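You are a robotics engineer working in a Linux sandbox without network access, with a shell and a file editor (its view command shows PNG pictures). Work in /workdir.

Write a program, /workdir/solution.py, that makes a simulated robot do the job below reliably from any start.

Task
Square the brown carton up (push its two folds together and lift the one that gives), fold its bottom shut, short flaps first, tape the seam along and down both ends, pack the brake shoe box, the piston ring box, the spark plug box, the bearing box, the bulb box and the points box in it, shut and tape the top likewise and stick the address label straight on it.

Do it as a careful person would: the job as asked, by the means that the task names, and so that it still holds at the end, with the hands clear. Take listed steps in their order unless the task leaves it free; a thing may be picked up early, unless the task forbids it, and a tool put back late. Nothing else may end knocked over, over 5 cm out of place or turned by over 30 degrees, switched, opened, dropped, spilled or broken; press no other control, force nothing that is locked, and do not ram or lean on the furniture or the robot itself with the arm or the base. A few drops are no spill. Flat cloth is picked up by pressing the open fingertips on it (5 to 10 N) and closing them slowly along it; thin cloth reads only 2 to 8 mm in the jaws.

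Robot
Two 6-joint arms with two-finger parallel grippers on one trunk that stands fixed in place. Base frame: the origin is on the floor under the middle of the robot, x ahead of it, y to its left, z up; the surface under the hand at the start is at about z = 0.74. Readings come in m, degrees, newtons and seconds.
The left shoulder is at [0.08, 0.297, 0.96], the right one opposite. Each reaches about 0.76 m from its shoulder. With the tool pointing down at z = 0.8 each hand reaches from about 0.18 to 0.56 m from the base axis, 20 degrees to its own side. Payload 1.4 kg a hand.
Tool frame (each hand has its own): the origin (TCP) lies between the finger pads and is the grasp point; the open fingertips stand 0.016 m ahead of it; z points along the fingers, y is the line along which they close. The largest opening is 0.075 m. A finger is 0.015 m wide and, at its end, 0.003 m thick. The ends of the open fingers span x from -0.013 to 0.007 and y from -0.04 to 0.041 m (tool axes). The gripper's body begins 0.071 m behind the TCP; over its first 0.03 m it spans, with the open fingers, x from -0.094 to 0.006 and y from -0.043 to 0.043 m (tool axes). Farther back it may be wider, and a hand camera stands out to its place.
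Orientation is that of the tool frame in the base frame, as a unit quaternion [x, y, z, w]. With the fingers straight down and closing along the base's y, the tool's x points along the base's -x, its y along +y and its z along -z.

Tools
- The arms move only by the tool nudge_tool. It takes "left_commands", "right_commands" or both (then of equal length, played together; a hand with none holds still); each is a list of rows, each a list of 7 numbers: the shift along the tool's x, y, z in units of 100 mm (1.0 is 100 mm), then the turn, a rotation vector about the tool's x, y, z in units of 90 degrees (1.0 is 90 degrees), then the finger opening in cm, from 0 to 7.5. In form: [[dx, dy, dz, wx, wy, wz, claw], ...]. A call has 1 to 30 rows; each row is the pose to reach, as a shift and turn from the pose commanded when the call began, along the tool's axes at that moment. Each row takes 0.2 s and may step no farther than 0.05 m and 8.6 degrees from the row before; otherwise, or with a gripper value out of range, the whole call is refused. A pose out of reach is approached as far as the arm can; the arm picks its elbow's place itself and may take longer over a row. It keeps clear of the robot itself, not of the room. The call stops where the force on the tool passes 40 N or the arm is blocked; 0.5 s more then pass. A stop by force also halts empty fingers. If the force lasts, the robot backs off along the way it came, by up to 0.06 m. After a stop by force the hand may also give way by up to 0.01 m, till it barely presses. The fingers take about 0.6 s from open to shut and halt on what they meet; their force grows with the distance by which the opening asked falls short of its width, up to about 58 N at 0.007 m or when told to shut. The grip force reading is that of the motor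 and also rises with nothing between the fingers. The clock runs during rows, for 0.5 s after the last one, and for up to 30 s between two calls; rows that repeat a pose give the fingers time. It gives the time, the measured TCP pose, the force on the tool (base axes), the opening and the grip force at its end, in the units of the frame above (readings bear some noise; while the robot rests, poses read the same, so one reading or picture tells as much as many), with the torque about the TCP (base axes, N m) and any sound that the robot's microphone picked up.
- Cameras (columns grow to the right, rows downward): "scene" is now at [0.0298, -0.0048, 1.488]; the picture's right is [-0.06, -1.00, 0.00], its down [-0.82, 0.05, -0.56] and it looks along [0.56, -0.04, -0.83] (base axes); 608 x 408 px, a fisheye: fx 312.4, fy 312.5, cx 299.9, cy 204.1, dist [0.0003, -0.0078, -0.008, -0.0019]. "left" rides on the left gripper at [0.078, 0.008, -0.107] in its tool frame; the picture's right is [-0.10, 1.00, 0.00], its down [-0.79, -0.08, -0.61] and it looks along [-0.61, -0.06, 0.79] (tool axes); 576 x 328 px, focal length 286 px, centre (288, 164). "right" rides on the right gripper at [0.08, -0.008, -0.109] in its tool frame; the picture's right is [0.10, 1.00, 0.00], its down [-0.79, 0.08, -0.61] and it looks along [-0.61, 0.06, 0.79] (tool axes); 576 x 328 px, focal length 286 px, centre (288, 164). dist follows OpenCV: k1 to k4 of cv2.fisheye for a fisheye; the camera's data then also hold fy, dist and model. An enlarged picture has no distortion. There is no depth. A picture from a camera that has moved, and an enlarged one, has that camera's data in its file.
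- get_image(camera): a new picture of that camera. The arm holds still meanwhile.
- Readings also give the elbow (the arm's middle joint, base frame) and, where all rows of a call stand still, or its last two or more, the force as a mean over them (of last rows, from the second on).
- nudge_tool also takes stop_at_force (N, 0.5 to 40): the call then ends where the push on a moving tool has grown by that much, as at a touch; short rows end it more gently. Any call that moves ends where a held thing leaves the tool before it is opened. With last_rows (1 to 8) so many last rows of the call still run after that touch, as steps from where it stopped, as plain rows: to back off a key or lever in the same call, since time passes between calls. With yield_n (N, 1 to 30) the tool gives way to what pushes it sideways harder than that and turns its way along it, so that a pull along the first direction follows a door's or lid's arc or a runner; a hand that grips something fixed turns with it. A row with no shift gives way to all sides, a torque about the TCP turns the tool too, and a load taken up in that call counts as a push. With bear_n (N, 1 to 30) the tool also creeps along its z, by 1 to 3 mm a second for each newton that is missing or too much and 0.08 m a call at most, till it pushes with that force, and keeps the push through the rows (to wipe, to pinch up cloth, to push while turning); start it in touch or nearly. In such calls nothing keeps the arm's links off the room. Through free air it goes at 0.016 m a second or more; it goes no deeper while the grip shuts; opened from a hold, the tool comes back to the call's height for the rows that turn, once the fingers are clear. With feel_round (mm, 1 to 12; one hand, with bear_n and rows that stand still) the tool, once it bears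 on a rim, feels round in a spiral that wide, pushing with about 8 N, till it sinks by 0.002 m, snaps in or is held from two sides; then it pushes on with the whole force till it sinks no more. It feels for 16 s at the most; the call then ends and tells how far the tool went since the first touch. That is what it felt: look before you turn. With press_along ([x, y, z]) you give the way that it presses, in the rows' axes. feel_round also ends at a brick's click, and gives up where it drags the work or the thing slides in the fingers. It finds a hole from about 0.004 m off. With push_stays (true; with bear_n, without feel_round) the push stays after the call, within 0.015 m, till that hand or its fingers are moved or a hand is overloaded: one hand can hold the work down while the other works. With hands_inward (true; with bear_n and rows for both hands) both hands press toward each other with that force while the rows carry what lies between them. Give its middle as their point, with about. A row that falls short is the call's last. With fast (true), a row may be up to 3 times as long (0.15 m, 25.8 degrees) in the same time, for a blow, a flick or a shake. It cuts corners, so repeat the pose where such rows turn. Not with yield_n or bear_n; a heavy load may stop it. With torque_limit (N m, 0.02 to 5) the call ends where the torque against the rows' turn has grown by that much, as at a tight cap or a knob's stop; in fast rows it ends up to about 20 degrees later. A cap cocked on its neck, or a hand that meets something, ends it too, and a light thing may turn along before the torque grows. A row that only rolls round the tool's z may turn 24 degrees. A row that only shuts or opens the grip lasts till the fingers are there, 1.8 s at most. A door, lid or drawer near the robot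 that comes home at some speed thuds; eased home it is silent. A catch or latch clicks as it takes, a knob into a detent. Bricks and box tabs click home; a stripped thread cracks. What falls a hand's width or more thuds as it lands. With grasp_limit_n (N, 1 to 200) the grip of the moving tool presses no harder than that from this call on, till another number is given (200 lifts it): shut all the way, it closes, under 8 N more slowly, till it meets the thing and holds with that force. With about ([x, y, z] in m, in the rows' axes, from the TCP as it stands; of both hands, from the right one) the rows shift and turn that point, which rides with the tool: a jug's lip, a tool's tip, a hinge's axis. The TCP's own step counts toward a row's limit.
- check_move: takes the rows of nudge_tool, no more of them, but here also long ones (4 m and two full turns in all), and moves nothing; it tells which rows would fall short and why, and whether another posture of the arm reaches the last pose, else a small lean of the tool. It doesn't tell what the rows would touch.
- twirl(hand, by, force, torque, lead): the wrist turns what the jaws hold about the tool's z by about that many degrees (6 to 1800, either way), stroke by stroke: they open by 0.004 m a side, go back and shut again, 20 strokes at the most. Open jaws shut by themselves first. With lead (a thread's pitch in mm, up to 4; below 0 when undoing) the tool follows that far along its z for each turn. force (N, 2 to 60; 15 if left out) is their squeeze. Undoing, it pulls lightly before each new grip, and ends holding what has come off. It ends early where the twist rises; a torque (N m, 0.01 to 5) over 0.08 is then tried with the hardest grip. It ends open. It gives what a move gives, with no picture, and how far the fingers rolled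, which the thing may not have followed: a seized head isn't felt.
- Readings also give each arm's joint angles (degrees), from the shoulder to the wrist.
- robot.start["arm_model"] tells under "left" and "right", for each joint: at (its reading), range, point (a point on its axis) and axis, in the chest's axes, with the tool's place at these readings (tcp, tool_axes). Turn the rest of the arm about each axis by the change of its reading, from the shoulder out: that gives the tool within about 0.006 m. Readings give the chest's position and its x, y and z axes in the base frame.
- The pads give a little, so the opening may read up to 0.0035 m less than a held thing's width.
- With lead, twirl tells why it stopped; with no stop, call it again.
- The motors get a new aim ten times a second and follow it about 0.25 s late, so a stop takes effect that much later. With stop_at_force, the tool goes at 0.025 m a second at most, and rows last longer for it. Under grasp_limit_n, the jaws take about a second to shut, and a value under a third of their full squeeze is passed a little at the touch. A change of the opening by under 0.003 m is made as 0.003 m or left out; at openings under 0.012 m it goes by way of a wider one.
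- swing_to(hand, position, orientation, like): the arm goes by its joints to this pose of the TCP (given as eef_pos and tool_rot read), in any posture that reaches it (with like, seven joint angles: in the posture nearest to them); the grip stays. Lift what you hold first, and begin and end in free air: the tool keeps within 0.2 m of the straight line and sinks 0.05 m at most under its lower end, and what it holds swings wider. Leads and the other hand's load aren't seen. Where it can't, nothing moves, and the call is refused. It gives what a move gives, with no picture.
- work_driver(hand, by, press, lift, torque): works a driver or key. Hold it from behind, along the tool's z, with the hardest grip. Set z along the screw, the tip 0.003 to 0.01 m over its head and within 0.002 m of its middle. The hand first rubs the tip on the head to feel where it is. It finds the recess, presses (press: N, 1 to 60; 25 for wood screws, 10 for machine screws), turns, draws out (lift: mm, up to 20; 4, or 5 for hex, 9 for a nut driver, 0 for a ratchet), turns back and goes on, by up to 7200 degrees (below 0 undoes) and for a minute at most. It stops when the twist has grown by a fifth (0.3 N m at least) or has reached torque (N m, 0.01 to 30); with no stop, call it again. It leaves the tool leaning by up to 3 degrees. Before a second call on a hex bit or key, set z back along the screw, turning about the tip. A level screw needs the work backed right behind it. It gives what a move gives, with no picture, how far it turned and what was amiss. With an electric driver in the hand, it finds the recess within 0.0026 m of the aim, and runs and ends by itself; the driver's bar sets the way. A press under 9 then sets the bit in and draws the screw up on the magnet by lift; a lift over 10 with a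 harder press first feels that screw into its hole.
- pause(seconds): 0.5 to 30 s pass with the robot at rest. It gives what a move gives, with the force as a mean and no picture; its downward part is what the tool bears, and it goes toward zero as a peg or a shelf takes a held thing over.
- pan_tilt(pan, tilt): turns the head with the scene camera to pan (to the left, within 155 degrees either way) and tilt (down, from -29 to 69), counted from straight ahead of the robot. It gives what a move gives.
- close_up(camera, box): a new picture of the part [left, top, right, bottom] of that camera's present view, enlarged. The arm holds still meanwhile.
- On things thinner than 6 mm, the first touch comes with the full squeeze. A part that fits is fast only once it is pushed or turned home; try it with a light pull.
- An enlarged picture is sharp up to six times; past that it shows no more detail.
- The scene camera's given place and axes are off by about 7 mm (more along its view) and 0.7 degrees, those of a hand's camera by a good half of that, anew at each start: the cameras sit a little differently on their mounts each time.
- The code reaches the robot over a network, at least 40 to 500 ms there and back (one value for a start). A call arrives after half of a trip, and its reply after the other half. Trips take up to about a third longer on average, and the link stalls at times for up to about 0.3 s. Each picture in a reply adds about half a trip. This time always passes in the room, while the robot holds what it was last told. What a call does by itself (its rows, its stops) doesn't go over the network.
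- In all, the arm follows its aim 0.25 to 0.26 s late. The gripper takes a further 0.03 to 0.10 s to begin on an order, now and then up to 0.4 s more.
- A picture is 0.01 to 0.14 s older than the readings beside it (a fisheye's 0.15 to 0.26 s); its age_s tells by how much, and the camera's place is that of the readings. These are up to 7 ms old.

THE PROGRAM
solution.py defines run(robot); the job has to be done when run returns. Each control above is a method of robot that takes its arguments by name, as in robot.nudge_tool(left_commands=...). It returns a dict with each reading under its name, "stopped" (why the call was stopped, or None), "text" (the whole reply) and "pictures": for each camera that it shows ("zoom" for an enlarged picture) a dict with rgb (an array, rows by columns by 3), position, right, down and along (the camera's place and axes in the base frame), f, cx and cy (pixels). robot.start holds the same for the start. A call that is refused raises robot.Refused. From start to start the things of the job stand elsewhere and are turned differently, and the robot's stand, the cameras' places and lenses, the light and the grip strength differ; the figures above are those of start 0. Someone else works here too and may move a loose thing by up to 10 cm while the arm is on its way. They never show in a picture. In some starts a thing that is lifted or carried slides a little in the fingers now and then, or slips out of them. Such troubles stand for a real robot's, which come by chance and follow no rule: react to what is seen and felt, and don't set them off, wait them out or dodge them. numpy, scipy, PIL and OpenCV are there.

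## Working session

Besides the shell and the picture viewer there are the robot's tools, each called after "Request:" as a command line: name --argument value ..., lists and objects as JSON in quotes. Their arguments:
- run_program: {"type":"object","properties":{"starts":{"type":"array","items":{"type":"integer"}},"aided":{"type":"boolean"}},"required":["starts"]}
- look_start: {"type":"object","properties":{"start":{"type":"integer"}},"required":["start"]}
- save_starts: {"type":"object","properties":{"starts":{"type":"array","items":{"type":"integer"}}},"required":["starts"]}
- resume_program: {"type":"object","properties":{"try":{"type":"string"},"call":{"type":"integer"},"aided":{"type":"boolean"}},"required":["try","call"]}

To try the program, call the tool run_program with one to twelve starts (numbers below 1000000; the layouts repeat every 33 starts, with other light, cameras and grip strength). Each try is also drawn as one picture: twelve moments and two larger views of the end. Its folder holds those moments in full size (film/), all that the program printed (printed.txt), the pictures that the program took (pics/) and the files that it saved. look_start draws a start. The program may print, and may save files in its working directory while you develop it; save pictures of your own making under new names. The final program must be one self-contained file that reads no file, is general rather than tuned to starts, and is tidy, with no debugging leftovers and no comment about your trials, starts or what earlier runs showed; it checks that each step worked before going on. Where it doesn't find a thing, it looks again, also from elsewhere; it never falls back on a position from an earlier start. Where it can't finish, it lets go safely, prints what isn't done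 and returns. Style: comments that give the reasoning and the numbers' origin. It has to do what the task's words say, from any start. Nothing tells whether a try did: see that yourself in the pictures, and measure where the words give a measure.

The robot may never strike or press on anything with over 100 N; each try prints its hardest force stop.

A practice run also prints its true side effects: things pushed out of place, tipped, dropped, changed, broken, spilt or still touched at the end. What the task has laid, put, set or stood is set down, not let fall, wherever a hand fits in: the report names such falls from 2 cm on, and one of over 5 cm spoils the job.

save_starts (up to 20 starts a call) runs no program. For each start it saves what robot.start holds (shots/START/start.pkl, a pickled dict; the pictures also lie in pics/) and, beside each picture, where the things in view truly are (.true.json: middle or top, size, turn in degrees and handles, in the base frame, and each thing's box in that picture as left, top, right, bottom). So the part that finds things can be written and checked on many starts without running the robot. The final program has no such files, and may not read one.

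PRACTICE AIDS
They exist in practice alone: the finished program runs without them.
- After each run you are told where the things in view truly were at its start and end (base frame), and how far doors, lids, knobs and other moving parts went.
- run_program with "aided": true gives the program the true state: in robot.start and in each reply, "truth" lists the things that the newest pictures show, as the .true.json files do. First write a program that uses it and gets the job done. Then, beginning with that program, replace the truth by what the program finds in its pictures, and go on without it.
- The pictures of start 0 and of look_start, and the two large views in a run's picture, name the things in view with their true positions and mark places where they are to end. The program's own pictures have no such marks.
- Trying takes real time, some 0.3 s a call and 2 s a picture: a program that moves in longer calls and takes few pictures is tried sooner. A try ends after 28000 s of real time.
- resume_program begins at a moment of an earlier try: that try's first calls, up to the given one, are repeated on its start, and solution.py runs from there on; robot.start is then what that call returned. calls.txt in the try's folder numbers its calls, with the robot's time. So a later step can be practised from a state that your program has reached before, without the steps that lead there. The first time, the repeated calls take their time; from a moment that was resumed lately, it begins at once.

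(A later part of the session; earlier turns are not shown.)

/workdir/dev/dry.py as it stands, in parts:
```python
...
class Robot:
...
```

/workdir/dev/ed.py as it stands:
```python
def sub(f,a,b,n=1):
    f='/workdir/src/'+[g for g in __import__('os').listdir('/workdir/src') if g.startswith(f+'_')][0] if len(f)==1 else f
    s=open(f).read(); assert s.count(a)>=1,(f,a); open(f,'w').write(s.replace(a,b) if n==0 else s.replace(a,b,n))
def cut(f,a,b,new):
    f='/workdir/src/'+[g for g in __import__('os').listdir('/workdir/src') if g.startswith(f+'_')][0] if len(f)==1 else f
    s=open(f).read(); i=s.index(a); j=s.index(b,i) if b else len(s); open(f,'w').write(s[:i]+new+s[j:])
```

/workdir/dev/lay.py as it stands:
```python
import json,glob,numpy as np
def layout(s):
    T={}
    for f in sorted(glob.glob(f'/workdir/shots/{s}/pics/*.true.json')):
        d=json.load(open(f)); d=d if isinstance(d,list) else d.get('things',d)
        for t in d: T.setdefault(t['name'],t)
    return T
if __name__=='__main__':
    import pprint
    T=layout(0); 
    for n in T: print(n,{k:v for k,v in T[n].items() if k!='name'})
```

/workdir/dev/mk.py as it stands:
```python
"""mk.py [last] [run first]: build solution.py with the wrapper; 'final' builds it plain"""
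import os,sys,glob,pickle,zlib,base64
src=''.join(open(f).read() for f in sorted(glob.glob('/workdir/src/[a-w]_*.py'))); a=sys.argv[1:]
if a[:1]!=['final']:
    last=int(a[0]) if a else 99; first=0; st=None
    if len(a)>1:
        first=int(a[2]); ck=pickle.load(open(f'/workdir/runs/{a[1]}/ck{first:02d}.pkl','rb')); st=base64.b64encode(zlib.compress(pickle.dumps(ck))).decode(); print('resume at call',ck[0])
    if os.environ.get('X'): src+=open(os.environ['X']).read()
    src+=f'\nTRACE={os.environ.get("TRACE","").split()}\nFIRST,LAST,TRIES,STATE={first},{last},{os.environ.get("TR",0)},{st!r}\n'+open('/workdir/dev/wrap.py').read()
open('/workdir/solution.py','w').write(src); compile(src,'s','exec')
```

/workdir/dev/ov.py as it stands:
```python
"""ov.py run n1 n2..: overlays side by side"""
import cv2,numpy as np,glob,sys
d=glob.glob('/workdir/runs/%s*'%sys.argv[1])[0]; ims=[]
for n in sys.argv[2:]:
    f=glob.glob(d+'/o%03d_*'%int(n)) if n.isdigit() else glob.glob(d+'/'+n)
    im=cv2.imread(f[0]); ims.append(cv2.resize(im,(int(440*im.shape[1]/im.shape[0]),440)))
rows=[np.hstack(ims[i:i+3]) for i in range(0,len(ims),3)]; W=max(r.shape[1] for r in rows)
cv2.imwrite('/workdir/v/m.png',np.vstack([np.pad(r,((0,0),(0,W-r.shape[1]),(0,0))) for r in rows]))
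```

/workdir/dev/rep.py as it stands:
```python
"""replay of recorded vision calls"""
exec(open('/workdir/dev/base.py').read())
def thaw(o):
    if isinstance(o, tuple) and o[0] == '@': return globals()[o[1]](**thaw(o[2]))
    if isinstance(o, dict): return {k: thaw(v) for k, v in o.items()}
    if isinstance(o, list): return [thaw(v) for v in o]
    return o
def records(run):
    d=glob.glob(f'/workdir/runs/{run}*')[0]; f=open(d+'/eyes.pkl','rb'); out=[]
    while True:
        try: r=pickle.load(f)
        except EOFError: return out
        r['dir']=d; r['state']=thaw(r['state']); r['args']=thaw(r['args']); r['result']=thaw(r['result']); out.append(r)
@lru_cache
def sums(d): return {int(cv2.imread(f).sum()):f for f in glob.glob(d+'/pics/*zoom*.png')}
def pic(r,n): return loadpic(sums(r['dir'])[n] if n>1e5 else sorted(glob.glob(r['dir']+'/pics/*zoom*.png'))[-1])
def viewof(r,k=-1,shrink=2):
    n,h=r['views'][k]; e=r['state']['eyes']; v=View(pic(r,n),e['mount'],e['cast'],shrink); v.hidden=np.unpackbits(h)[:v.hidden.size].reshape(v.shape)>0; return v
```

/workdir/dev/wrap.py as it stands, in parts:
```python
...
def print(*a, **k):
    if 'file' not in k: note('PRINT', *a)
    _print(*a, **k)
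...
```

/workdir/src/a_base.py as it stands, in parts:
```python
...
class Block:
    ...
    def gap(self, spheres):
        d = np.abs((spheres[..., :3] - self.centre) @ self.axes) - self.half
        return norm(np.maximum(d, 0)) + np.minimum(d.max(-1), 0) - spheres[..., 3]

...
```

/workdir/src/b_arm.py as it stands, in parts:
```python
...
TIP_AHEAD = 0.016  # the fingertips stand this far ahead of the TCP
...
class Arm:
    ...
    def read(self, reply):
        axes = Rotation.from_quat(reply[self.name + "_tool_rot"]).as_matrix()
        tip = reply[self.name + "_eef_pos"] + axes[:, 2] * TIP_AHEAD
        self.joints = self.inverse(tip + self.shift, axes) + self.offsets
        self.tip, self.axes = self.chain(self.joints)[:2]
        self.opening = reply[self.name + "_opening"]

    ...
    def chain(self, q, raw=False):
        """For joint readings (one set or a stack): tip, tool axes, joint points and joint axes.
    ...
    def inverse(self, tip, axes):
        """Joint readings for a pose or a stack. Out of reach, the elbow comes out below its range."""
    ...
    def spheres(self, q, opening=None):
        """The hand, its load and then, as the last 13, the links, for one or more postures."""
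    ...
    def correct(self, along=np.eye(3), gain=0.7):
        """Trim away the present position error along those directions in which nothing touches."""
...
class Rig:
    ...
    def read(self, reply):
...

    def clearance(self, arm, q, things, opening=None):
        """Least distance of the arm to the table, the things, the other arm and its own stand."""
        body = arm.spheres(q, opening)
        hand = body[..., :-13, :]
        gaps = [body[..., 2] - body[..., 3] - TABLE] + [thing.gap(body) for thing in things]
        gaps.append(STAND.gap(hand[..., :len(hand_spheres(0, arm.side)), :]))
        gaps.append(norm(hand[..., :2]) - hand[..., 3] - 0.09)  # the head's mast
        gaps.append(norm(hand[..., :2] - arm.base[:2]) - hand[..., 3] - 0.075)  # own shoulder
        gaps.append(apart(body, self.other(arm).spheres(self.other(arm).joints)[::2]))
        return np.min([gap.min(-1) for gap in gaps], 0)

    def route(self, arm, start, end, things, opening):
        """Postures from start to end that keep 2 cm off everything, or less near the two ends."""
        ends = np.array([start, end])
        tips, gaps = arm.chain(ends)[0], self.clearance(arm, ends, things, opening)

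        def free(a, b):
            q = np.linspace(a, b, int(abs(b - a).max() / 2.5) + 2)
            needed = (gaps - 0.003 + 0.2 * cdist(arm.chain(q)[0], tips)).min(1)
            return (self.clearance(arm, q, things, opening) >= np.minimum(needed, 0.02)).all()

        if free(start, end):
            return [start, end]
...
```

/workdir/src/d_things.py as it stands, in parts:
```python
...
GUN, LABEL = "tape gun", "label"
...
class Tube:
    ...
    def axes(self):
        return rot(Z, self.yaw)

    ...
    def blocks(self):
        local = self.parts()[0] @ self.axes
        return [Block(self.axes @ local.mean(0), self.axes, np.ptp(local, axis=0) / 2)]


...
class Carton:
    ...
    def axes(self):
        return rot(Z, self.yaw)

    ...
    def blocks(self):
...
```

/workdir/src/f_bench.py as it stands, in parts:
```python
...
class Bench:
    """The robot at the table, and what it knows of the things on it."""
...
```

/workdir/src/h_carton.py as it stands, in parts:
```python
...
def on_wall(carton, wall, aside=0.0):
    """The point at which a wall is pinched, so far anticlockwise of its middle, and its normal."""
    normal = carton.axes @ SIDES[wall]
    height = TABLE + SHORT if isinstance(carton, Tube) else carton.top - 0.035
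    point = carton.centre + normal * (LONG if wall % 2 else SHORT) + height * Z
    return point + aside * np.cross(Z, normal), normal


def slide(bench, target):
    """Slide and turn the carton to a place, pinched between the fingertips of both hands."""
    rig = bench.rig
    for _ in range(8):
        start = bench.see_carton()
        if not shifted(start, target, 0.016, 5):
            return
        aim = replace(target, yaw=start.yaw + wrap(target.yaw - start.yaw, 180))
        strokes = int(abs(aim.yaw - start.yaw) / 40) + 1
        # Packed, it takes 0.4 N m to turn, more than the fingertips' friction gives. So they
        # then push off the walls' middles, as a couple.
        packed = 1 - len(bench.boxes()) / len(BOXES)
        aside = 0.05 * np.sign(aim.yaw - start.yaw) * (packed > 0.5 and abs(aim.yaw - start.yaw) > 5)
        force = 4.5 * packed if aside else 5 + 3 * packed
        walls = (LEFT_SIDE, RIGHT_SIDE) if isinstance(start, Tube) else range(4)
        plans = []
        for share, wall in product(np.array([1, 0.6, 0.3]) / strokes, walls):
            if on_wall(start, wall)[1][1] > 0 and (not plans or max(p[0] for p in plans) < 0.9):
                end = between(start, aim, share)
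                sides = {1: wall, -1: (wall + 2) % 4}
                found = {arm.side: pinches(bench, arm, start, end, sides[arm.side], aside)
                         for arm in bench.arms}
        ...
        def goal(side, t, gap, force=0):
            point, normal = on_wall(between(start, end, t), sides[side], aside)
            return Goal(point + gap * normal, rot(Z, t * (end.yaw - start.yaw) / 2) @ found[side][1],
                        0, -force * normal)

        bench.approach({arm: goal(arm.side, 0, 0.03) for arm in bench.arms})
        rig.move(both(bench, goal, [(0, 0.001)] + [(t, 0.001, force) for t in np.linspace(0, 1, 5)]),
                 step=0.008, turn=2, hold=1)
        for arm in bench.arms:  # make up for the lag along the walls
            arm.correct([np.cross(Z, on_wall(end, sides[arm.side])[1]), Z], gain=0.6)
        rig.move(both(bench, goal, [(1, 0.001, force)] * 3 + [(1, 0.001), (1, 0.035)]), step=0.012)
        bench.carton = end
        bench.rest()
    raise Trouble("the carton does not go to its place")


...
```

Request:
resume_program --try "078_start0" --call 714 --aided true

```text
start 0: the program ran to its end; ended at 1288 s after 19 calls; force stops 0; side effects: none; picture: runs/079_start0/film.png
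truly, at the start (base frame, m): brown carton middle [0.344, 0.078, 0.742], turned -83.0 degrees; brake shoe box middle [0.569, 0.407, 0.758], turned 79.0 degrees; brown carton inside top [0.299, 0.073, 0.818], turned -83.0 degrees; piston ring box middle [0.601, 0.225, 0.749], turned -52.0 degrees; spark plug box middle [0.479, 0.257, 0.753], turned 71.0 degrees; bearing box middle [0.683, 0.36, 0.751], turned 177.0 degrees; bulb box middle [0.35, 0.361, 0.759], turned -169.0 degrees; points box middle [0.346, 0.254, 0.752], turned 110.0 degrees; address label middle [0.535, -0.438, 0.815], turned -96.0 degrees; brown carton back bottom flap middle [0.273, -0.081, 0.751], turned to 0.0 degrees (shut 90.0, open 0.0); brown carton back wall middle [0.361, -0.071, 0.751], turned to 178.0 degrees (shut 90.0, open 0.0); brown carton front bottom flap middle [0.255, 0.068, 0.742], turned to 0.0 degrees (shut 90.0, open 0.0); brown carton left bottom flap middle [0.255, 0.103, 0.748], turned to 0.0 degrees (shut 90.0, open 0.0); brown carton left wall middle [0.339, 0.113, 0.748], turned to 2.0 degrees (shut 90.0, open 0.0); brown carton back top flap middle [0.449, -0.06, 0.751], turned to 0.0 degrees (shut 90.0, open 0.0); brown carton left top flap middle [0.424, 0.123, 0.748], turned to 0.0 degrees (shut 90.0, open 0.0)
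truly, at the end (base frame, m): brown carton middle [0.448, 0.096, 0.792], turned -48.0 degrees; brake shoe box middle [0.4, 0.006, 0.765], turned 42.0 degrees; piston ring box middle [0.373, 0.023, 0.814], turned 43.0 degrees; address label middle [0.535, -0.438, 0.815], turned -96.0 degrees; brown carton front top flap middle [0.448, 0.096, 0.881], turned to -0.2 degrees (shut 90.0, open 0.0); brown carton front bottom flap middle [0.419, 0.07, 0.742], turned to 90.1 degrees (shut 90.0, open 0.0); brown carton right wall middle [0.466, -0.041, 0.792], turned to 87.4 degrees (shut 90.0, open 0.0); brown carton back wall middle [0.337, -0.011, 0.792], turned to 92.6 degrees (shut 90.0, open 0.0); brown carton right top flap middle [0.44, -0.014, 0.84], turned to 88.0 degrees (shut 90.0, open 0.0); brown carton left top flap middle [0.344, 0.098, 0.839], turned to 89.6 degrees (shut 90.0, open 0.0); brown carton right bottom flap middle [0.44, -0.014, 0.745], turned to 89.8 degrees (shut 90.0, open 0.0); brown carton left wall middle [0.318, 0.126, 0.792], turned to 87.4 degrees (shut 90.0, open 0.0); brown carton back top flap middle [0.337, -0.011, 0.881], turned to -0.4 degrees (shut 90.0, open 0.0); brown carton back bottom flap middle [0.365, 0.014, 0.742], turned to 90.0 degrees (shut 90.0, open 0.0); red tape gun middle [0.307, -0.283, 0.769], turned -57.0 degrees; carton leaflet middle [0.812, 0.067, 0.873], turned -94.0 degrees
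truly, parts that move: brown carton back bottom flap turns from 90 (shut) to 0 (open) degrees: 0 at the start, 0 to 90 on the way, 90 at the end; brown carton back wall turns from 90 (shut) to 0 (open) degrees: 178 at the start, 92.6 to 178 on the way, 92.6 at the end; brown carton front bottom flap turns from 90 (shut) to 0 (open) degrees: 0 at the start, 0 to 90.2 on the way, 90.1 at the end; brown carton left bottom flap turns from 90 (shut) to 0 (open) degrees: 0 at the start, 0 to 90.1 on the way, 89.8 at the end; brown carton left wall turns from 90 (shut) to 0 (open) degrees: 2 at the start, 2 to 87.4 on the way, 87.4 at the end; brown carton back top flap turns from 90 (shut) to 0 (open) degrees: 0 at the start, -0.4 to 0 on the way, -0.4 at the end; brown carton left top flap turns from 90 (shut) to 0 (open) degrees: 0 at the start, 0 to 152.2 on the way, 89.6 at the end; brown carton right top flap turns from 90 (shut) to 0 (open) degrees: 0 at the start, 0 to 149.1 on the way, 88 at the end
Stopped: the carton has moved. Not done: folding the long top flaps, taping the top, sticking on the label, putting the tape gun back
calls 733 t 1288.3 real 408
```

```bash
cd /workdir; cat > dev/l <<'E'
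#!/bin/bash
# l RUN [FROMCALL [TOCALL]]: compact log
d=$(ls -d /workdir/runs/$1*|head -1); awk -v a=${2:-0} -v b=${3:-99999} '$1>=a && $1<=b' $d/log.txt | sed 's/(the readings are from.*//; s/ rw=.*//; s/ [flrb]bf=[0-9]*//g; s/ o0\.[0-9]//g; s/  */ /g; s/\[ /[/g; s/ \]/]/g; s/0\.\([0-9]\)/.\1/g' | if [ -z "$T" ]; then sed 's/| T.*//'; else cat; fi | cut -c1-${W:-170}
E
chmod +x dev/l; T=1 dev/l 079; cd dev; python ov.py 079 $(ls ../runs/079*/o*jpg | sed 's/.*\/o//; s/_.*//')
```

```text
716 1252.9 ===== 11 folding the long top flaps real 363
716 1252.9 > slide
717 1252.9 carton Carton [.408 .034 7. 2.438 -2.5 90. 1.25 90.] T[.566 .057 .792] y7 t90 ltf=90 rtf=88
720 1262.6 l [.507 .097 .804] e[0 1 -4] r1 r [.308 -.03 .808] e[-1 -1 0] r0 | T[.566 .057 .792] y7 t90 ltf=90 rtf=88
721 1263.6 l [.507 .097 .804] e[-1 0 -4] r1 r [.309 -.028 .809] e[1 1 1] r0 | T[.566 .057 .792] y7 t90 ltf=90 rtf=88
722 1264.6 l [.507 .096 .807] e[0 0 -1] r1 r [.309 -.028 .807] e[0 0 -1] r0 | T[.566 .057 .792] y7 t90 ltf=90 rtf=88
723 1264.6 carton Carton [.408 .035 6.75 3.562 -2.5 90. 2.5 90.] T[.566 .057 .792] y7 t90 ltf=90 rtf=88
724 1268.7 l [.43 .113 .802] e[-12 -5 -6] r3 F4 r [.379 -.057 .809] e[2 -2 1] r2 F4 | T[.514 .139 .792] y51 t90 ltf=90 rtf=88
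725 127.9 l [.468 .132 .815] e[-1 -6 7] r0 r [.349 -.074 .802] e[0 0 -6] r1 | T[.514 .139 .792] y51 t90 ltf=90 rtf=88
727 1277.7 carton Carton [.414 .018 5.25 1.875 -2.5 90. 1.25 90.] T[.514 .139 .792] y51 t90 ltf=90 rtf=88
729 1285.3 l [.443 .133 .806] e[-1 1 -2] r1 r [.382 -.097 .807] e[-2 0 -1] r2 | T[.505 .147 .792] y42 t90 ltf=90 rtf=88
730 1286.3 l [.443 .133 .806] e[-1 1 -2] r1 r [.382 -.096 .807] e[-2 0 -1] r2 | T[.505 .147 .792] y42 t90 ltf=90 rtf=88
731 1287.3 l [.442 .131 .805] e[-1 0 -3] r1 r [.382 -.096 .807] e[-2 0 -1] r2 | T[.505 .147 .792] y42 t90 ltf=90 rtf=88
732 1288.3 l [.442 .131 .805] e[-1 0 -3] r1 r [.382 -.096 .807] e[-2 0 -1] r2 | T[.505 .147 .792] y42 t90 ltf=90 rtf=88
733 1288.3 carton Carton [.386 .042 41.25 3.188 -2.5 90. 1.25 90.] T[.505 .147 .792] y42 t90 ltf=90 rtf=88
733 1288.3 PRINT Stopped: the carton has moved. Not done: folding the long top flaps, taping the top, sticking on the label, putting the tape gun back
733 1288.3 END real 408
```

View /workdir/runs/079_start0/film.png

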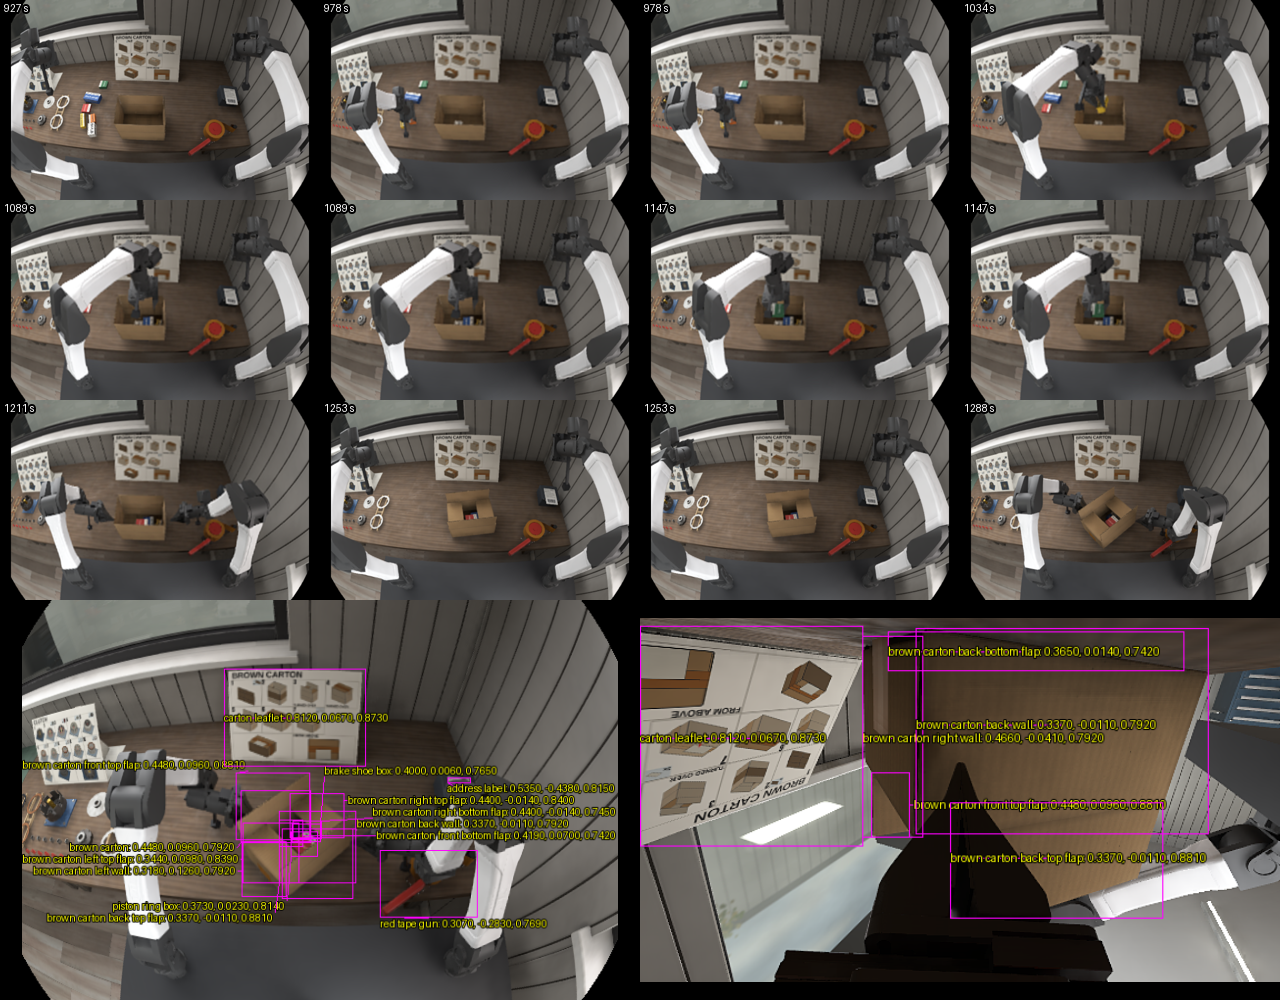

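```bash
cd /workdir/dev; sed -i 's/; s\/0\\.\\(\[0-9\]\\)\/.\\1\/g//' l; cat l | tail -1 | cut -c1-300; cat > /tmp/q.py <<'E'
exec(open('/workdir/dev/rep.py').read())
for run in sys.argv[1:]:
  last=None
  for r in records(run):
    t=r['truth'].get('red tape gun')
    if t and t!=last: print(run,r['n'],t['centre'],t['yaw'])
    last=t
E
python /tmp/q.py 078 079; tail -n 22 ../runs/079_start0/calls.txt | cut -c1-150; ls ../runs/079_start0/film
```

```text
d=$(ls -d /workdir/runs/$1*|head -1); awk -v a=${2:-0} -v b=${3:-99999} '$1>=a && $1<=b' $d/log.txt | sed 's/(the readings are from.*//; s/ rw=.*//; s/ [flrb]bf=[0-9]*//g; s/ o0\.[0-9]//g; s/  */ /g; s/\[ /[/g; s/ \]/]/g' | if [ -z "$T" ]; then sed 's/| T.*//'; else cat; fi | cut -c1-${W:-170}
078 541 [0.315, -0.275, 0.769] -59.0
079 717 [0.315, -0.275, 0.769] -59.0
079 733 [0.307, -0.283, 0.769] -57.0
712 1248.0 s nudge_tool
713 1251.7 s nudge_tool
714 1251.7 s close_up
715 1252.9 s pan_tilt
716 1253.0 s get_image
717 1253.1 s close_up
718 1260.8 s nudge_tool
719 1261.6 s nudge_tool
720 1262.6 s nudge_tool
721 1263.6 s nudge_tool
722 1264.6 s nudge_tool
723 1264.7 s close_up
724 1268.7 s nudge_tool
725 1270.9 s nudge_tool
726 1277.7 s nudge_tool
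727 1277.7 s close_up
728 1284.4 s nudge_tool
729 1285.3 s nudge_tool
730 1286.3 s nudge_tool
731 1287.3 s nudge_tool
732 1288.3 s nudge_tool
733 1288.4 s close_up
00_927s.png
01_978s.png
02_978s.png
03_1034s.png
04_1089s.png
05_1089s.png
06_1147s.png
07_1147s.png
08_1211s.png
09_1253s.png
10_1253s.png
11_1288s.png
```

```bash
cd /workdir/dev; cat base.py; sed -n 1,60p dry.py
```

```text
import glob,pickle,sys,time,json,os
SRC=[f for f in sorted(glob.glob('/workdir/src/[a-w]_*.py'))]
exec(compile(''.join(open(f).read() for f in SRC),'SRC','exec'))
np.set_printoptions(precision=3,suppress=True,linewidth=200)
def loadpic(f):
    d=json.load(open(f[:-4]+'.json')); d={k:(np.array(v) if isinstance(v,list) else v) for k,v in d.items()}; d['rgb']=cv2.imread(f)[...,::-1].copy(); return d
def resample(pics,point,size,head):
    """what close_up would give, made from pictures taken from the same place"""
    al=unit(point-head['position']); r=unit(np.cross(head['down'],al)); dn=np.cross(al,r); f=304/np.tan(size/2/norm(point-head['position']))
    u,v=np.meshgrid(np.arange(608)+.5-304,np.arange(608)+.5-304); rays=u[...,None]*r+v[...,None]*dn+f*al; out=np.full((608,608,3),90,np.uint8)
    for p in sorted(pics,key=lambda p:p['f']):
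        x,y,z=(rays@p[k] for k in('right','down','along'))
        if p.get('model')=='fisheye':
            q=np.hypot(x,y); t=np.arctan2(q,z); k=p['dist']; t=t*(1+k[0]*t**2+k[1]*t**4+k[2]*t**6+k[3]*t**8); x,y=x*t/q,y*t/q
        else: x,y=x/z,y/z
        mx,my=(p['cx']-.5+p['f']*x).astype('f4'),(p['cy']-.5+p['f']*y).astype('f4'); H,W=p['rgb'].shape[:2]; ok=(mx>0)&(mx<W-1)&(my>0)&(my<H-1)
        out[ok]=cv2.remap(p['rgb'],mx,my,cv2.INTER_LINEAR)[ok]
    return dict(rgb=out,position=head['position'],right=r,down=dn,along=al,f=f,cx=304,cy=304)
class OffEyes(Eyes):
    def __init__(s,pics,head): s.pics,s.head=pics,head; s.mount,s.cast=np.zeros(6),np.zeros(2); s.views=[]
    def view(s,point,size,shrink=2):
        v=View(resample(s.pics,point,size,s.head),s.mount,s.cast,shrink); s.views.append(v); return v
def overlay(v,parts,size=None):
    im=cv2.resize(v.picture['rgb'],v.shape[::-1],interpolation=cv2.INTER_AREA)[...,::-1].copy()
    im[v.hidden]=im[v.hidden]//2+np.uint8([60,0,0]); cv2.drawContours(im,cv2.findContours(v.draw(parts),0,1)[0],-1,(0,255,0)); return im if size is None else cv2.resize(im,(size,size))
exec(open('base.py').read())
from lay import layout
import traceback
STIFFNESS=STIFFNESS*1e6
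def quat(R): return Rotation.from_matrix(R).as_quat()
class Robot:
    class Refused(Exception): pass
    def __init__(s):
        s.P={'left':(vec(.2994,.2535,.9553),DOWN,.075),'right':(vec(.272,-.022,.956),DOWN,.075)}; s.t=0; s.calls=0; s.pics=0; s.start=s.reply(); s.hook=None
    def reply(s):
        r=dict(stopped=None,text='',t=s.t)
        for h,(p,R,o) in s.P.items(): r[h+'_eef_pos']=p; r[h+'_tool_rot']=quat(R); r[h+'_opening']=o
        return r
    def pause(s,seconds): s.t+=seconds; return s.reply()
    def nudge_tool(s,left_commands=None,right_commands=None,**k):
        C={h:np.array(c) for h,c in(('left',left_commands),('right',right_commands)) if c}; P0=dict(s.P); s.calls+=1
        for i in range(len(next(iter(C.values())))):
            for h,c in C.items():
                p,R,_=P0[h]; n=(p+R@c[i,:3]*.1,R@turned(c[i,3:6]*90),c[i,6]/100)
                assert norm(n[0]-s.P[h][0])<.05 and norm(turn_between(n[1],s.P[h][1]))<8.6,(h,i,norm(n[0]-s.P[h][0]))
                s.P[h]=n[:2]+(max(n[2],W.get(h,0)),)
            s.t+=.2; s.hook(C)
        s.t+=.7; return s.reply()
W={}; LASTN=[0]
class FakeEyes:
    def __init__(s,rig): s.head={'position':vec(.03,0,1.488)}; s.edge,s.wall=EDGE,WALLY; s.card=lying((EDGE+.6,WALLY+.55),0,vec(.1,.2,.17))
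    def seek(s,what,f,*a): robot.pics+=1; return f(*a)
    def balance(s): return True
    def room(s): return True
    def carton(s,g,o=()): return g[0] if bench.carton else TUBE
    def gun(s,near): return bench.items.get(GUN,GUN0)
    def held_gun(s,a,h): return h
    def label(s,near,h,size=0): return LABEL0
    def boxes(s,names,c): return {n:BX[n] for n in names}
    def box(s,n,g,c): robot.pics+=1; return g
    def clutter(s,k): return [lying((EDGE+.22,WALLY+1.08+.1),0,vec(.18,.1,.025))]
    def fingertip(s,arm):
        robot.pics+=1
        class V:
            def remount(s,m): pass
            def project(s,t): return vec(0,0)
            def scale(s,t): return 1
        return V(),vec(0,0)
Eyes=FakeEyes
_lift,_lg,_sv,_cal,_pd,_tb,_tu=Bench.lift,Bench.let_go,Arm.solve,calibrate,Bench.put_down,take_box,turn_box
def lift(b,arm,load,f): LASTN[0]=load.name; W[arm.name]=load.width-.002; _lift(b,arm,load,f)
def let_go(b,arm,o): W.pop(arm.name,0); _lg(b,arm,o)
def put_down(b,arm,t): NOTE.append('>%.2f,%.2f'%tuple(t.centre[:2])); _pd(b,arm,t)
Bench.lift,Bench.let_go,Bench.put_down=lift,let_go,put_down
def calibrate(b):
    if not os.environ.get('C'): return
    _cal(b)
    for a in b.arms: a.calibrate(np.zeros(6),np.zeros(3))
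def take_box(b,arm,name,g): NOTE.append('%s:%s(%d,%d%s)'%(arm.name[0],name[:3],g.tilt,g.inset*1e3,',l%d,s%d'%(g.lean,g.skew) if g.lean or g.skew else '')); _tb(b,arm,name,g)
def turn_box(b,name):
    r=_tu(b,name); NOTE.append(('TURN ' if r else 'STUCK ')+name[:3]); return r
_tt=touch_table
def touch_table(b,a,x):
    r=_tt(b,a,x)
    if not r: NOTE.append('notouch')
```

```bash
cd /workdir/dev; sed -n 60,120p dry.py; cat > redo.py <<'E'
"""redo.py RUN N 'call': dry replay of a step from the state at a recorded vision call"""
src=open('/workdir/dev/dry.py').read(); exec(src[:src.index('class FakeEyes')]); exec(open('/workdir/dev/rep.py').read().split('\n',2)[2])
r=[r for r in records(sys.argv[1]) if r['n']==int(sys.argv[2])][0]
robot=Robot()
class Eyes:
    def __init__(s,rig): pass
    def seek(s,w,f,*a): return f(*a)
    def carton(s,g,o=()): return g[0]
    def gun(s,n): return bench.items[GUN]
    def box(s,n,g,c): return g
    def label(s,*a): return bench.label
    def held_gun(s,a,h): return h
bench=Bench(robot)
for k,o in dict(bench=bench,eyes=bench.eyes,left=bench.left,right=bench.right).items(): vars(o).update(r['state'][k])
if r['name']=='carton' and r['result']: bench.carton=r['result']
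for a in bench.arms: robot.P[a.name]=(a.sent.tip-TIP_AHEAD*a.sent.axes[:,2],a.sent.axes,a.sent.jaws)
def hook(C):
    o=[]
    for a in bench.arms:
        p,R,w=robot.P[a.name]; q=a.inverse(p+TIP_AHEAD*R[:,2]+a.shift,R)+a.offsets; S=a.spheres(q,w)
        for n,t in dict(bench.items,carton=bench.carton,feeder=bench.feeder).items():
            g=np.min([b.gap(S) for b in t.blocks()],0)
            if g.min()<float(os.environ.get('G',.02)): o.append('%s %s %.3f #%d/%d'%(a.name[0],n,g.min(),g.argmin(),len(S)))
        if o and o[-1][0]==a.name[0]: o.append(str(a.chain(q)[0]))
    if o: print(robot.calls,*o)
robot.hook=hook
exec(sys.argv[3])
E
python redo.py 079 727 'slide(bench, replace(bench.carton, centre=bench.spot, yaw=SEAM_YAW))' 2>&1 | head -40
```

```text
    if not r: NOTE.append('notouch')
    return r
def solve(s,tip,axes):
    q=_sv(s,tip,axes); t,a=s.chain(q)[:2]; l=norm(turn_between(a,axes))
    if l>M.get('lean',(2,))[0]: M['lean']=(round(l),s.name,tip.round(2).tolist(),'miss %.0f'%(norm(t-tip)*1e3))
    return q
Arm.solve=solve
def hook(C):
    S={}
    for a in bench.arms:
        p,R,o=robot.P[a.name]; S[a]=a.spheres(a.inverse(p+R[:,2]*.016,R),round(o,3))
    G={'arms':apart(S[bench.left],S[bench.right]).min()}
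    for a in bench.arms:
        if a.name in C:
            for n,t in [('wall',bench.fixtures[0])]+list(zip(('card','clutter'),bench.fixtures[1:]))+[('feeder',bench.feeder)]*bool(bench.feeder)+[(n[:3] if n!=GUN else 'gun',b) for n,t in bench.items.items() for b in t.blocks() if not(a.load and a.load.name==n or W.get(a.name) and n==LASTN[0])]:
                G[a.name[0]+n]=min(G.get(a.name[0]+n,9),t.gap(S[a]).min())
    for n,g in G.items():
        if g<M.get(n,.004 if n!='arms' else .01): M[n]=round(g,3)
STANDS=json.load(open('stands.json'))
quiet=os.environ.get('Q'); last=int(os.environ.get('N',99))
for st in map(int,sys.argv[1:]):
    T=layout(st); EDGE,WALLY=STANDS[str(st)]; t=T.get('brown carton')
    if t: TUBE=Tube(vec(*t['centre'][:2],0),t['yaw']+90,0)
    else: TUBE=Tube(vec(EDGE+.18,WALLY+.56,0),0,0)
    t=T.get('red tape gun',dict(centre=[EDGE+.212,WALLY+.225],yaw=5)); GUN0=Gun(vec(*t['centre'][:2],Gun.HEIGHT),rot(Z,t['yaw']))
    t=T.get('address label',dict(centre=[EDGE+.29,WALLY+.1,.815],yaw=-90)); LABEL0=Block(vec(*t['centre']),rot(Z,t['yaw']+90),LABEL_HALF)
    BX={n:lying(T[n]['centre'],T[n]['yaw'],BOXES[n][1]/2) for n in BOXES}
    robot=Robot(); robot.hook=hook; bench=Bench(robot); W.clear(); print('== start',st,EDGE,WALLY)
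    for k,(what,step) in enumerate(STEPS[:last]):
        if os.environ.get('B') and k>1:
            if k!=9: continue
            bench.carton=packing_place(bench)
        M={}; NOTE=[]; t0=time.time()
        try: step(bench)
        except Trouble as e: print('  ',what,'TROUBLE',e,NOTE); break
        if step in(make_room,pack): M={k:v for k,v in M.items() if k=='lean' or v<-.001}
        if step is not make_room: M={k:v for k,v in M.items() if not (step in(tape,return_gun) and k=='rgun' and v>-.006)}
        if not quiet or M or NOTE: print('  ',what,'t=%d calls=%d pics=%d cpu %.0f'%(robot.t,robot.calls,robot.pics,time.time()-t0) if not quiet else '',{k:(v if k=='lean' else float(v)) for k,v in M.items()},*NOTE)
1 r tape gun 0.009 #63/79 [ 0.478 -0.123  0.843]
1 r tape gun -0.005 #63/79 r carton 0.003 #1/79 [ 0.457 -0.115  0.831]
1 r tape gun -0.012 #63/79 r carton 0.004 #0/79 [ 0.434 -0.108  0.821]
1 r tape gun -0.004 #63/79 r carton 0.015 #0/79 [ 0.409 -0.101  0.813]
1 r tape gun 0.005 #63/79 [ 0.384 -0.096  0.808]
1 r tape gun 0.005 #63/79 [ 0.384 -0.096  0.808]
1 r tape gun 0.005 #63/79 [ 0.384 -0.096  0.808]
2 l carton 0.020 #0/79 [0.439 0.126 0.808] r tape gun 0.008 #63/79 [ 0.389 -0.091  0.808]
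2 l carton 0.013 #0/79 [0.434 0.12  0.808] r tape gun 0.011 #63/79 r carton 0.013 #0/79 [ 0.393 -0.085  0.808]
2 l carton 0.005 #0/79 [0.429 0.115 0.808] r tape gun 0.014 #63/79 r carton 0.006 #0/79 [ 0.398 -0.08   0.808]
2 l carton -0.002 #0/79 [0.425 0.109 0.808] r tape gun 0.018 #63/79 r carton -0.001 #0/79 [ 0.402 -0.074  0.808]
2 l carton -0.002 #0/79 [0.425 0.109 0.808] r tape gun 0.018 #63/79 r carton -0.001 #0/79 [ 0.402 -0.074  0.808]
2 l carton -0.002 #0/79 [0.425 0.109 0.808] r tape gun 0.018 #63/79 r carton -0.001 #0/79 [ 0.402 -0.074  0.808]
2 l carton -0.003 #0/79 [0.421 0.111 0.808] r tape gun 0.016 #63/79 r carton -0.004 #0/79 [ 0.405 -0.073  0.808]
2 l carton -0.004 #0/79 [0.417 0.113 0.808] r tape gun 0.016 #63/79 r carton -0.007 #0/79 [ 0.408 -0.071  0.808]
2 l carton -0.006 #0/79 [0.41  0.116 0.808] r tape gun 0.018 #63/79 r carton -0.013 #0/79 [ 0.413 -0.068  0.808]
2 l carton -0.009 #0/79 [0.403 0.119 0.808] r carton -0.019 #0/79 [ 0.419 -0.065  0.808]
2 l carton -0.011 #0/79 [0.396 0.121 0.808] r carton -0.025 #0/79 [ 0.424 -0.061  0.808]
2 l carton -0.011 #0/79 [0.396 0.121 0.808] r carton -0.025 #0/79 [ 0.424 -0.061  0.808]
3 l carton -0.011 #0/79 [0.396 0.121 0.808] r carton -0.025 #0/79 [ 0.424 -0.061  0.808]
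3 l carton -0.011 #0/79 [0.396 0.121 0.808] r carton -0.025 #0/79 [ 0.424 -0.061  0.808]
3 l carton -0.011 #0/79 [0.396 0.121 0.808] r carton -0.025 #0/79 [ 0.424 -0.061  0.808]
3 l carton -0.011 #0/79 [0.396 0.121 0.808] r carton -0.025 #0/79 [ 0.424 -0.061  0.808]
3 l carton -0.011 #0/79 [0.396 0.121 0.808] r carton -0.025 #0/79 [ 0.424 -0.061  0.808]
3 l carton -0.000 #0/79 [0.4   0.131 0.808] r carton -0.015 #0/79 [ 0.42  -0.071  0.808]
3 l carton 0.010 #0/79 [0.405 0.142 0.808] r tape gun 0.011 #63/79 r carton -0.004 #0/79 [ 0.415 -0.082  0.808]
3 r tape gun 0.002 #63/79 r carton 0.007 #0/79 [ 0.41  -0.092  0.808]
4 r tape gun 0.011 #63/79 [ 0.434 -0.099  0.817]
4 r tape gun 0.018 #63/79 [ 0.457 -0.106  0.828]
```

```bash
cd /workdir/dev; cat > /tmp/e.py <<'E'
exec(open('/workdir/dev/ed.py').read())
sub('b', '''    def clearance(self, arm, q, things, opening=None):
        """Least distance of the arm to the table, the things, the other arm and its own stand."""
''', '''    def clearance(self, arm, q, things, opening=None):
        return self.gaps(arm, q, things, opening).min(0)

    def gaps(self, arm, q, things, opening):
        """The arm's distances to the table, each of the things, its stand and the other arm."""
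''')
sub('b', "        return np.min([gap.min(-1) for gap in gaps], 0)", "        return np.array([gap.min(-1) for gap in gaps])")
sub('b', "tips, gaps = arm.chain(ends)[0], self.clearance(arm, ends, things, opening)", "tips, gaps = arm.chain(ends)[0], self.gaps(arm, ends, things, opening)")
sub('b', """            needed = (gaps - 0.003 + 0.2 * cdist(arm.chain(q)[0], tips)).min(1)
            return (self.clearance(arm, q, things, opening) >= np.minimum(needed, 0.02)).all()""",
"""            needed = (gaps[:, None] - 0.003 + 0.2 * cdist(arm.chain(q)[0], tips)).min(-1)
            return (self.gaps(arm, q, things, opening) >= np.minimum(needed, 0.02)).all()""")
sub('h', "        # Packed, it takes 0.4 N m to turn", "        # Packed, it takes 0.25 N m to turn")
sub('h', "force = 4.5 * packed if aside else 5 + 3 * packed", "force = 2 if aside else 5 + 3 * packed")
sub('h', """        for arm in bench.arms:  # make up for the lag along the walls
            arm.correct([np.cross(Z, on_wall(end, sides[arm.side])[1]), Z], gain=0.6)
""", """        for arm in bench.arms:  # make up for the lag in the ways in which the carton gives
            normal = on_wall(end, sides[arm.side])[1]
            arm.correct([np.cross(Z, normal), Z] + [normal] * bool(aside), gain=0.6)
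""")
E
python /tmp/e.py; time G=0.012 python redo.py 079 727 'slide(bench, replace(bench.carton, centre=bench.spot, yaw=SEAM_YAW))' 2>&1 | head -8; TR=1 python mk.py 15 078_start0 11; (Q=1 timeout 3000 python dry.py 0 1 3 6 7 9 10 13 > /tmp/dry2.txt 2>&1 &)
```

```text
2 r tape gun 0.009 #63/79 [ 0.377 -0.087  0.826]
2 r tape gun 0.005 #63/79 [ 0.384 -0.096  0.808]
2 r tape gun 0.005 #63/79 [ 0.384 -0.096  0.808]
3 r tape gun 0.008 #63/79 [ 0.389 -0.091  0.808]
3 r tape gun 0.011 #63/79 [ 0.393 -0.085  0.808]
3 l carton 0.005 #0/79 [0.429 0.115 0.808] r carton 0.006 #0/79 [ 0.398 -0.08   0.808]
3 l carton -0.002 #0/79 [0.425 0.109 0.808] r carton -0.001 #0/79 [ 0.402 -0.074  0.808]
3 l carton -0.002 #0/79 [0.425 0.109 0.808] r carton -0.001 #0/79 [ 0.402 -0.074  0.808]
resume at call 714
real	0m4.821s
user	0m2.452s
sys	0m0.114s
```

Request:
resume_program --try "078_start0" --call 714 --aided true

```text
start 0: the program ran to its end; ended at 1528 s after 142 calls; force stops 0; side effects: pk gun is still touched; picture: runs/080_start0/film.png
truly, at the start (base frame, m): brown carton middle [0.344, 0.078, 0.742], turned -83.0 degrees; brake shoe box middle [0.569, 0.407, 0.758], turned 79.0 degrees; brown carton inside top [0.299, 0.073, 0.818], turned -83.0 degrees; piston ring box middle [0.601, 0.225, 0.749], turned -52.0 degrees; spark plug box middle [0.479, 0.257, 0.753], turned 71.0 degrees; bearing box middle [0.683, 0.36, 0.751], turned 177.0 degrees; bulb box middle [0.35, 0.361, 0.759], turned -169.0 degrees; points box middle [0.346, 0.254, 0.752], turned 110.0 degrees; address label middle [0.535, -0.438, 0.815], turned -96.0 degrees; brown carton back bottom flap middle [0.273, -0.081, 0.751], turned to 0.0 degrees (shut 90.0, open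 0.0); brown carton back wall middle [0.361, -0.071, 0.751], turned to 178.0 degrees (shut 90.0, open 0.0); brown carton front bottom flap middle [0.255, 0.068, 0.742], turned to 0.0 degrees (shut 90.0, open 0.0); brown carton left bottom flap middle [0.255, 0.103, 0.748], turned to 0.0 degrees (shut 90.0, open 0.0); brown carton left wall middle [0.339, 0.113, 0.748], turned to 2.0 degrees (shut 90.0, open 0.0); brown carton back top flap middle [0.449, -0.06, 0.751], turned to 0.0 degrees (shut 90.0, open 0.0); brown carton left top flap middle [0.424, 0.123, 0.748], turned to 0.0 degrees (shut 90.0, open 0.0)
truly, at the end (base frame, m): brake shoe box middle [0.438, 0.0, 0.764], turned 65.0 degrees; points box middle [0.336, 0.036, 0.759], turned -111.0 degrees; address label middle [0.535, -0.438, 0.815], turned -96.0 degrees; red tape gun middle [0.242, 0.114, 1.055], turned -18.0 degrees; brown carton left top flap middle [0.353, 0.064, 0.839], turned to 90.0 degrees (shut 90.0, open 0.0); brown carton left wall middle [0.318, 0.08, 0.792], turned to 87.5 degrees (shut 90.0, open 0.0); brown carton front top flap middle [0.432, 0.067, 0.843], turned to 90.3 degrees (shut 90.0, open 0.0); brown carton back top flap middle [0.404, -0.006, 0.843], turned to 90.3 degrees (shut 90.0, open 0.0); brown carton back wall middle [0.387, -0.04, 0.792], turned to 92.5 degrees (shut 90.0, open 0.0); brown carton right top flap middle [0.483, -0.003, 0.839], turned to 90.0 degrees (shut 90.0, open 0.0); brown carton front bottom flap middle [0.432, 0.067, 0.742], turned to 90.0 degrees (shut 90.0, open 0.0)
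truly, parts that move: brown carton back bottom flap turns from 90 (shut) to 0 (open) degrees: 0 at the start, 0 to 0 on the way, 0 at the end; brown carton back wall turns from 90 (shut) to 0 (open) degrees: 178 at the start, 92.5 to 178 on the way, 92.5 at the end; brown carton front bottom flap turns from 90 (shut) to 0 (open) degrees: 0 at the start, 0 to 90.1 on the way, 90 at the end; brown carton left bottom flap turns from 90 (shut) to 0 (open) degrees: 0 at the start, 0 to 89.8 on the way, 89.8 at the end; brown carton left wall turns from 90 (shut) to 0 (open) degrees: 2 at the start, 2 to 87.5 on the way, 87.5 at the end; brown carton back top flap turns from 90 (shut) to 0 (open) degrees: 0 at the start, -0.4 to 90.3 on the way, 90.3 at the end; brown carton left top flap turns from 90 (shut) to 0 (open) degrees: 0 at the start, 0 to 90.1 on the way, 90 at the end; brown carton right top flap turns from 90 (shut) to 0 (open) degrees: 88.1 at the start, 88 to 90.1 on the way, 90 at the end
Stopped: the tape has not been laid in one piece. Not done: taping the top, sticking on the label, putting the tape gun back
calls 856 t 1527.7 real 462
```

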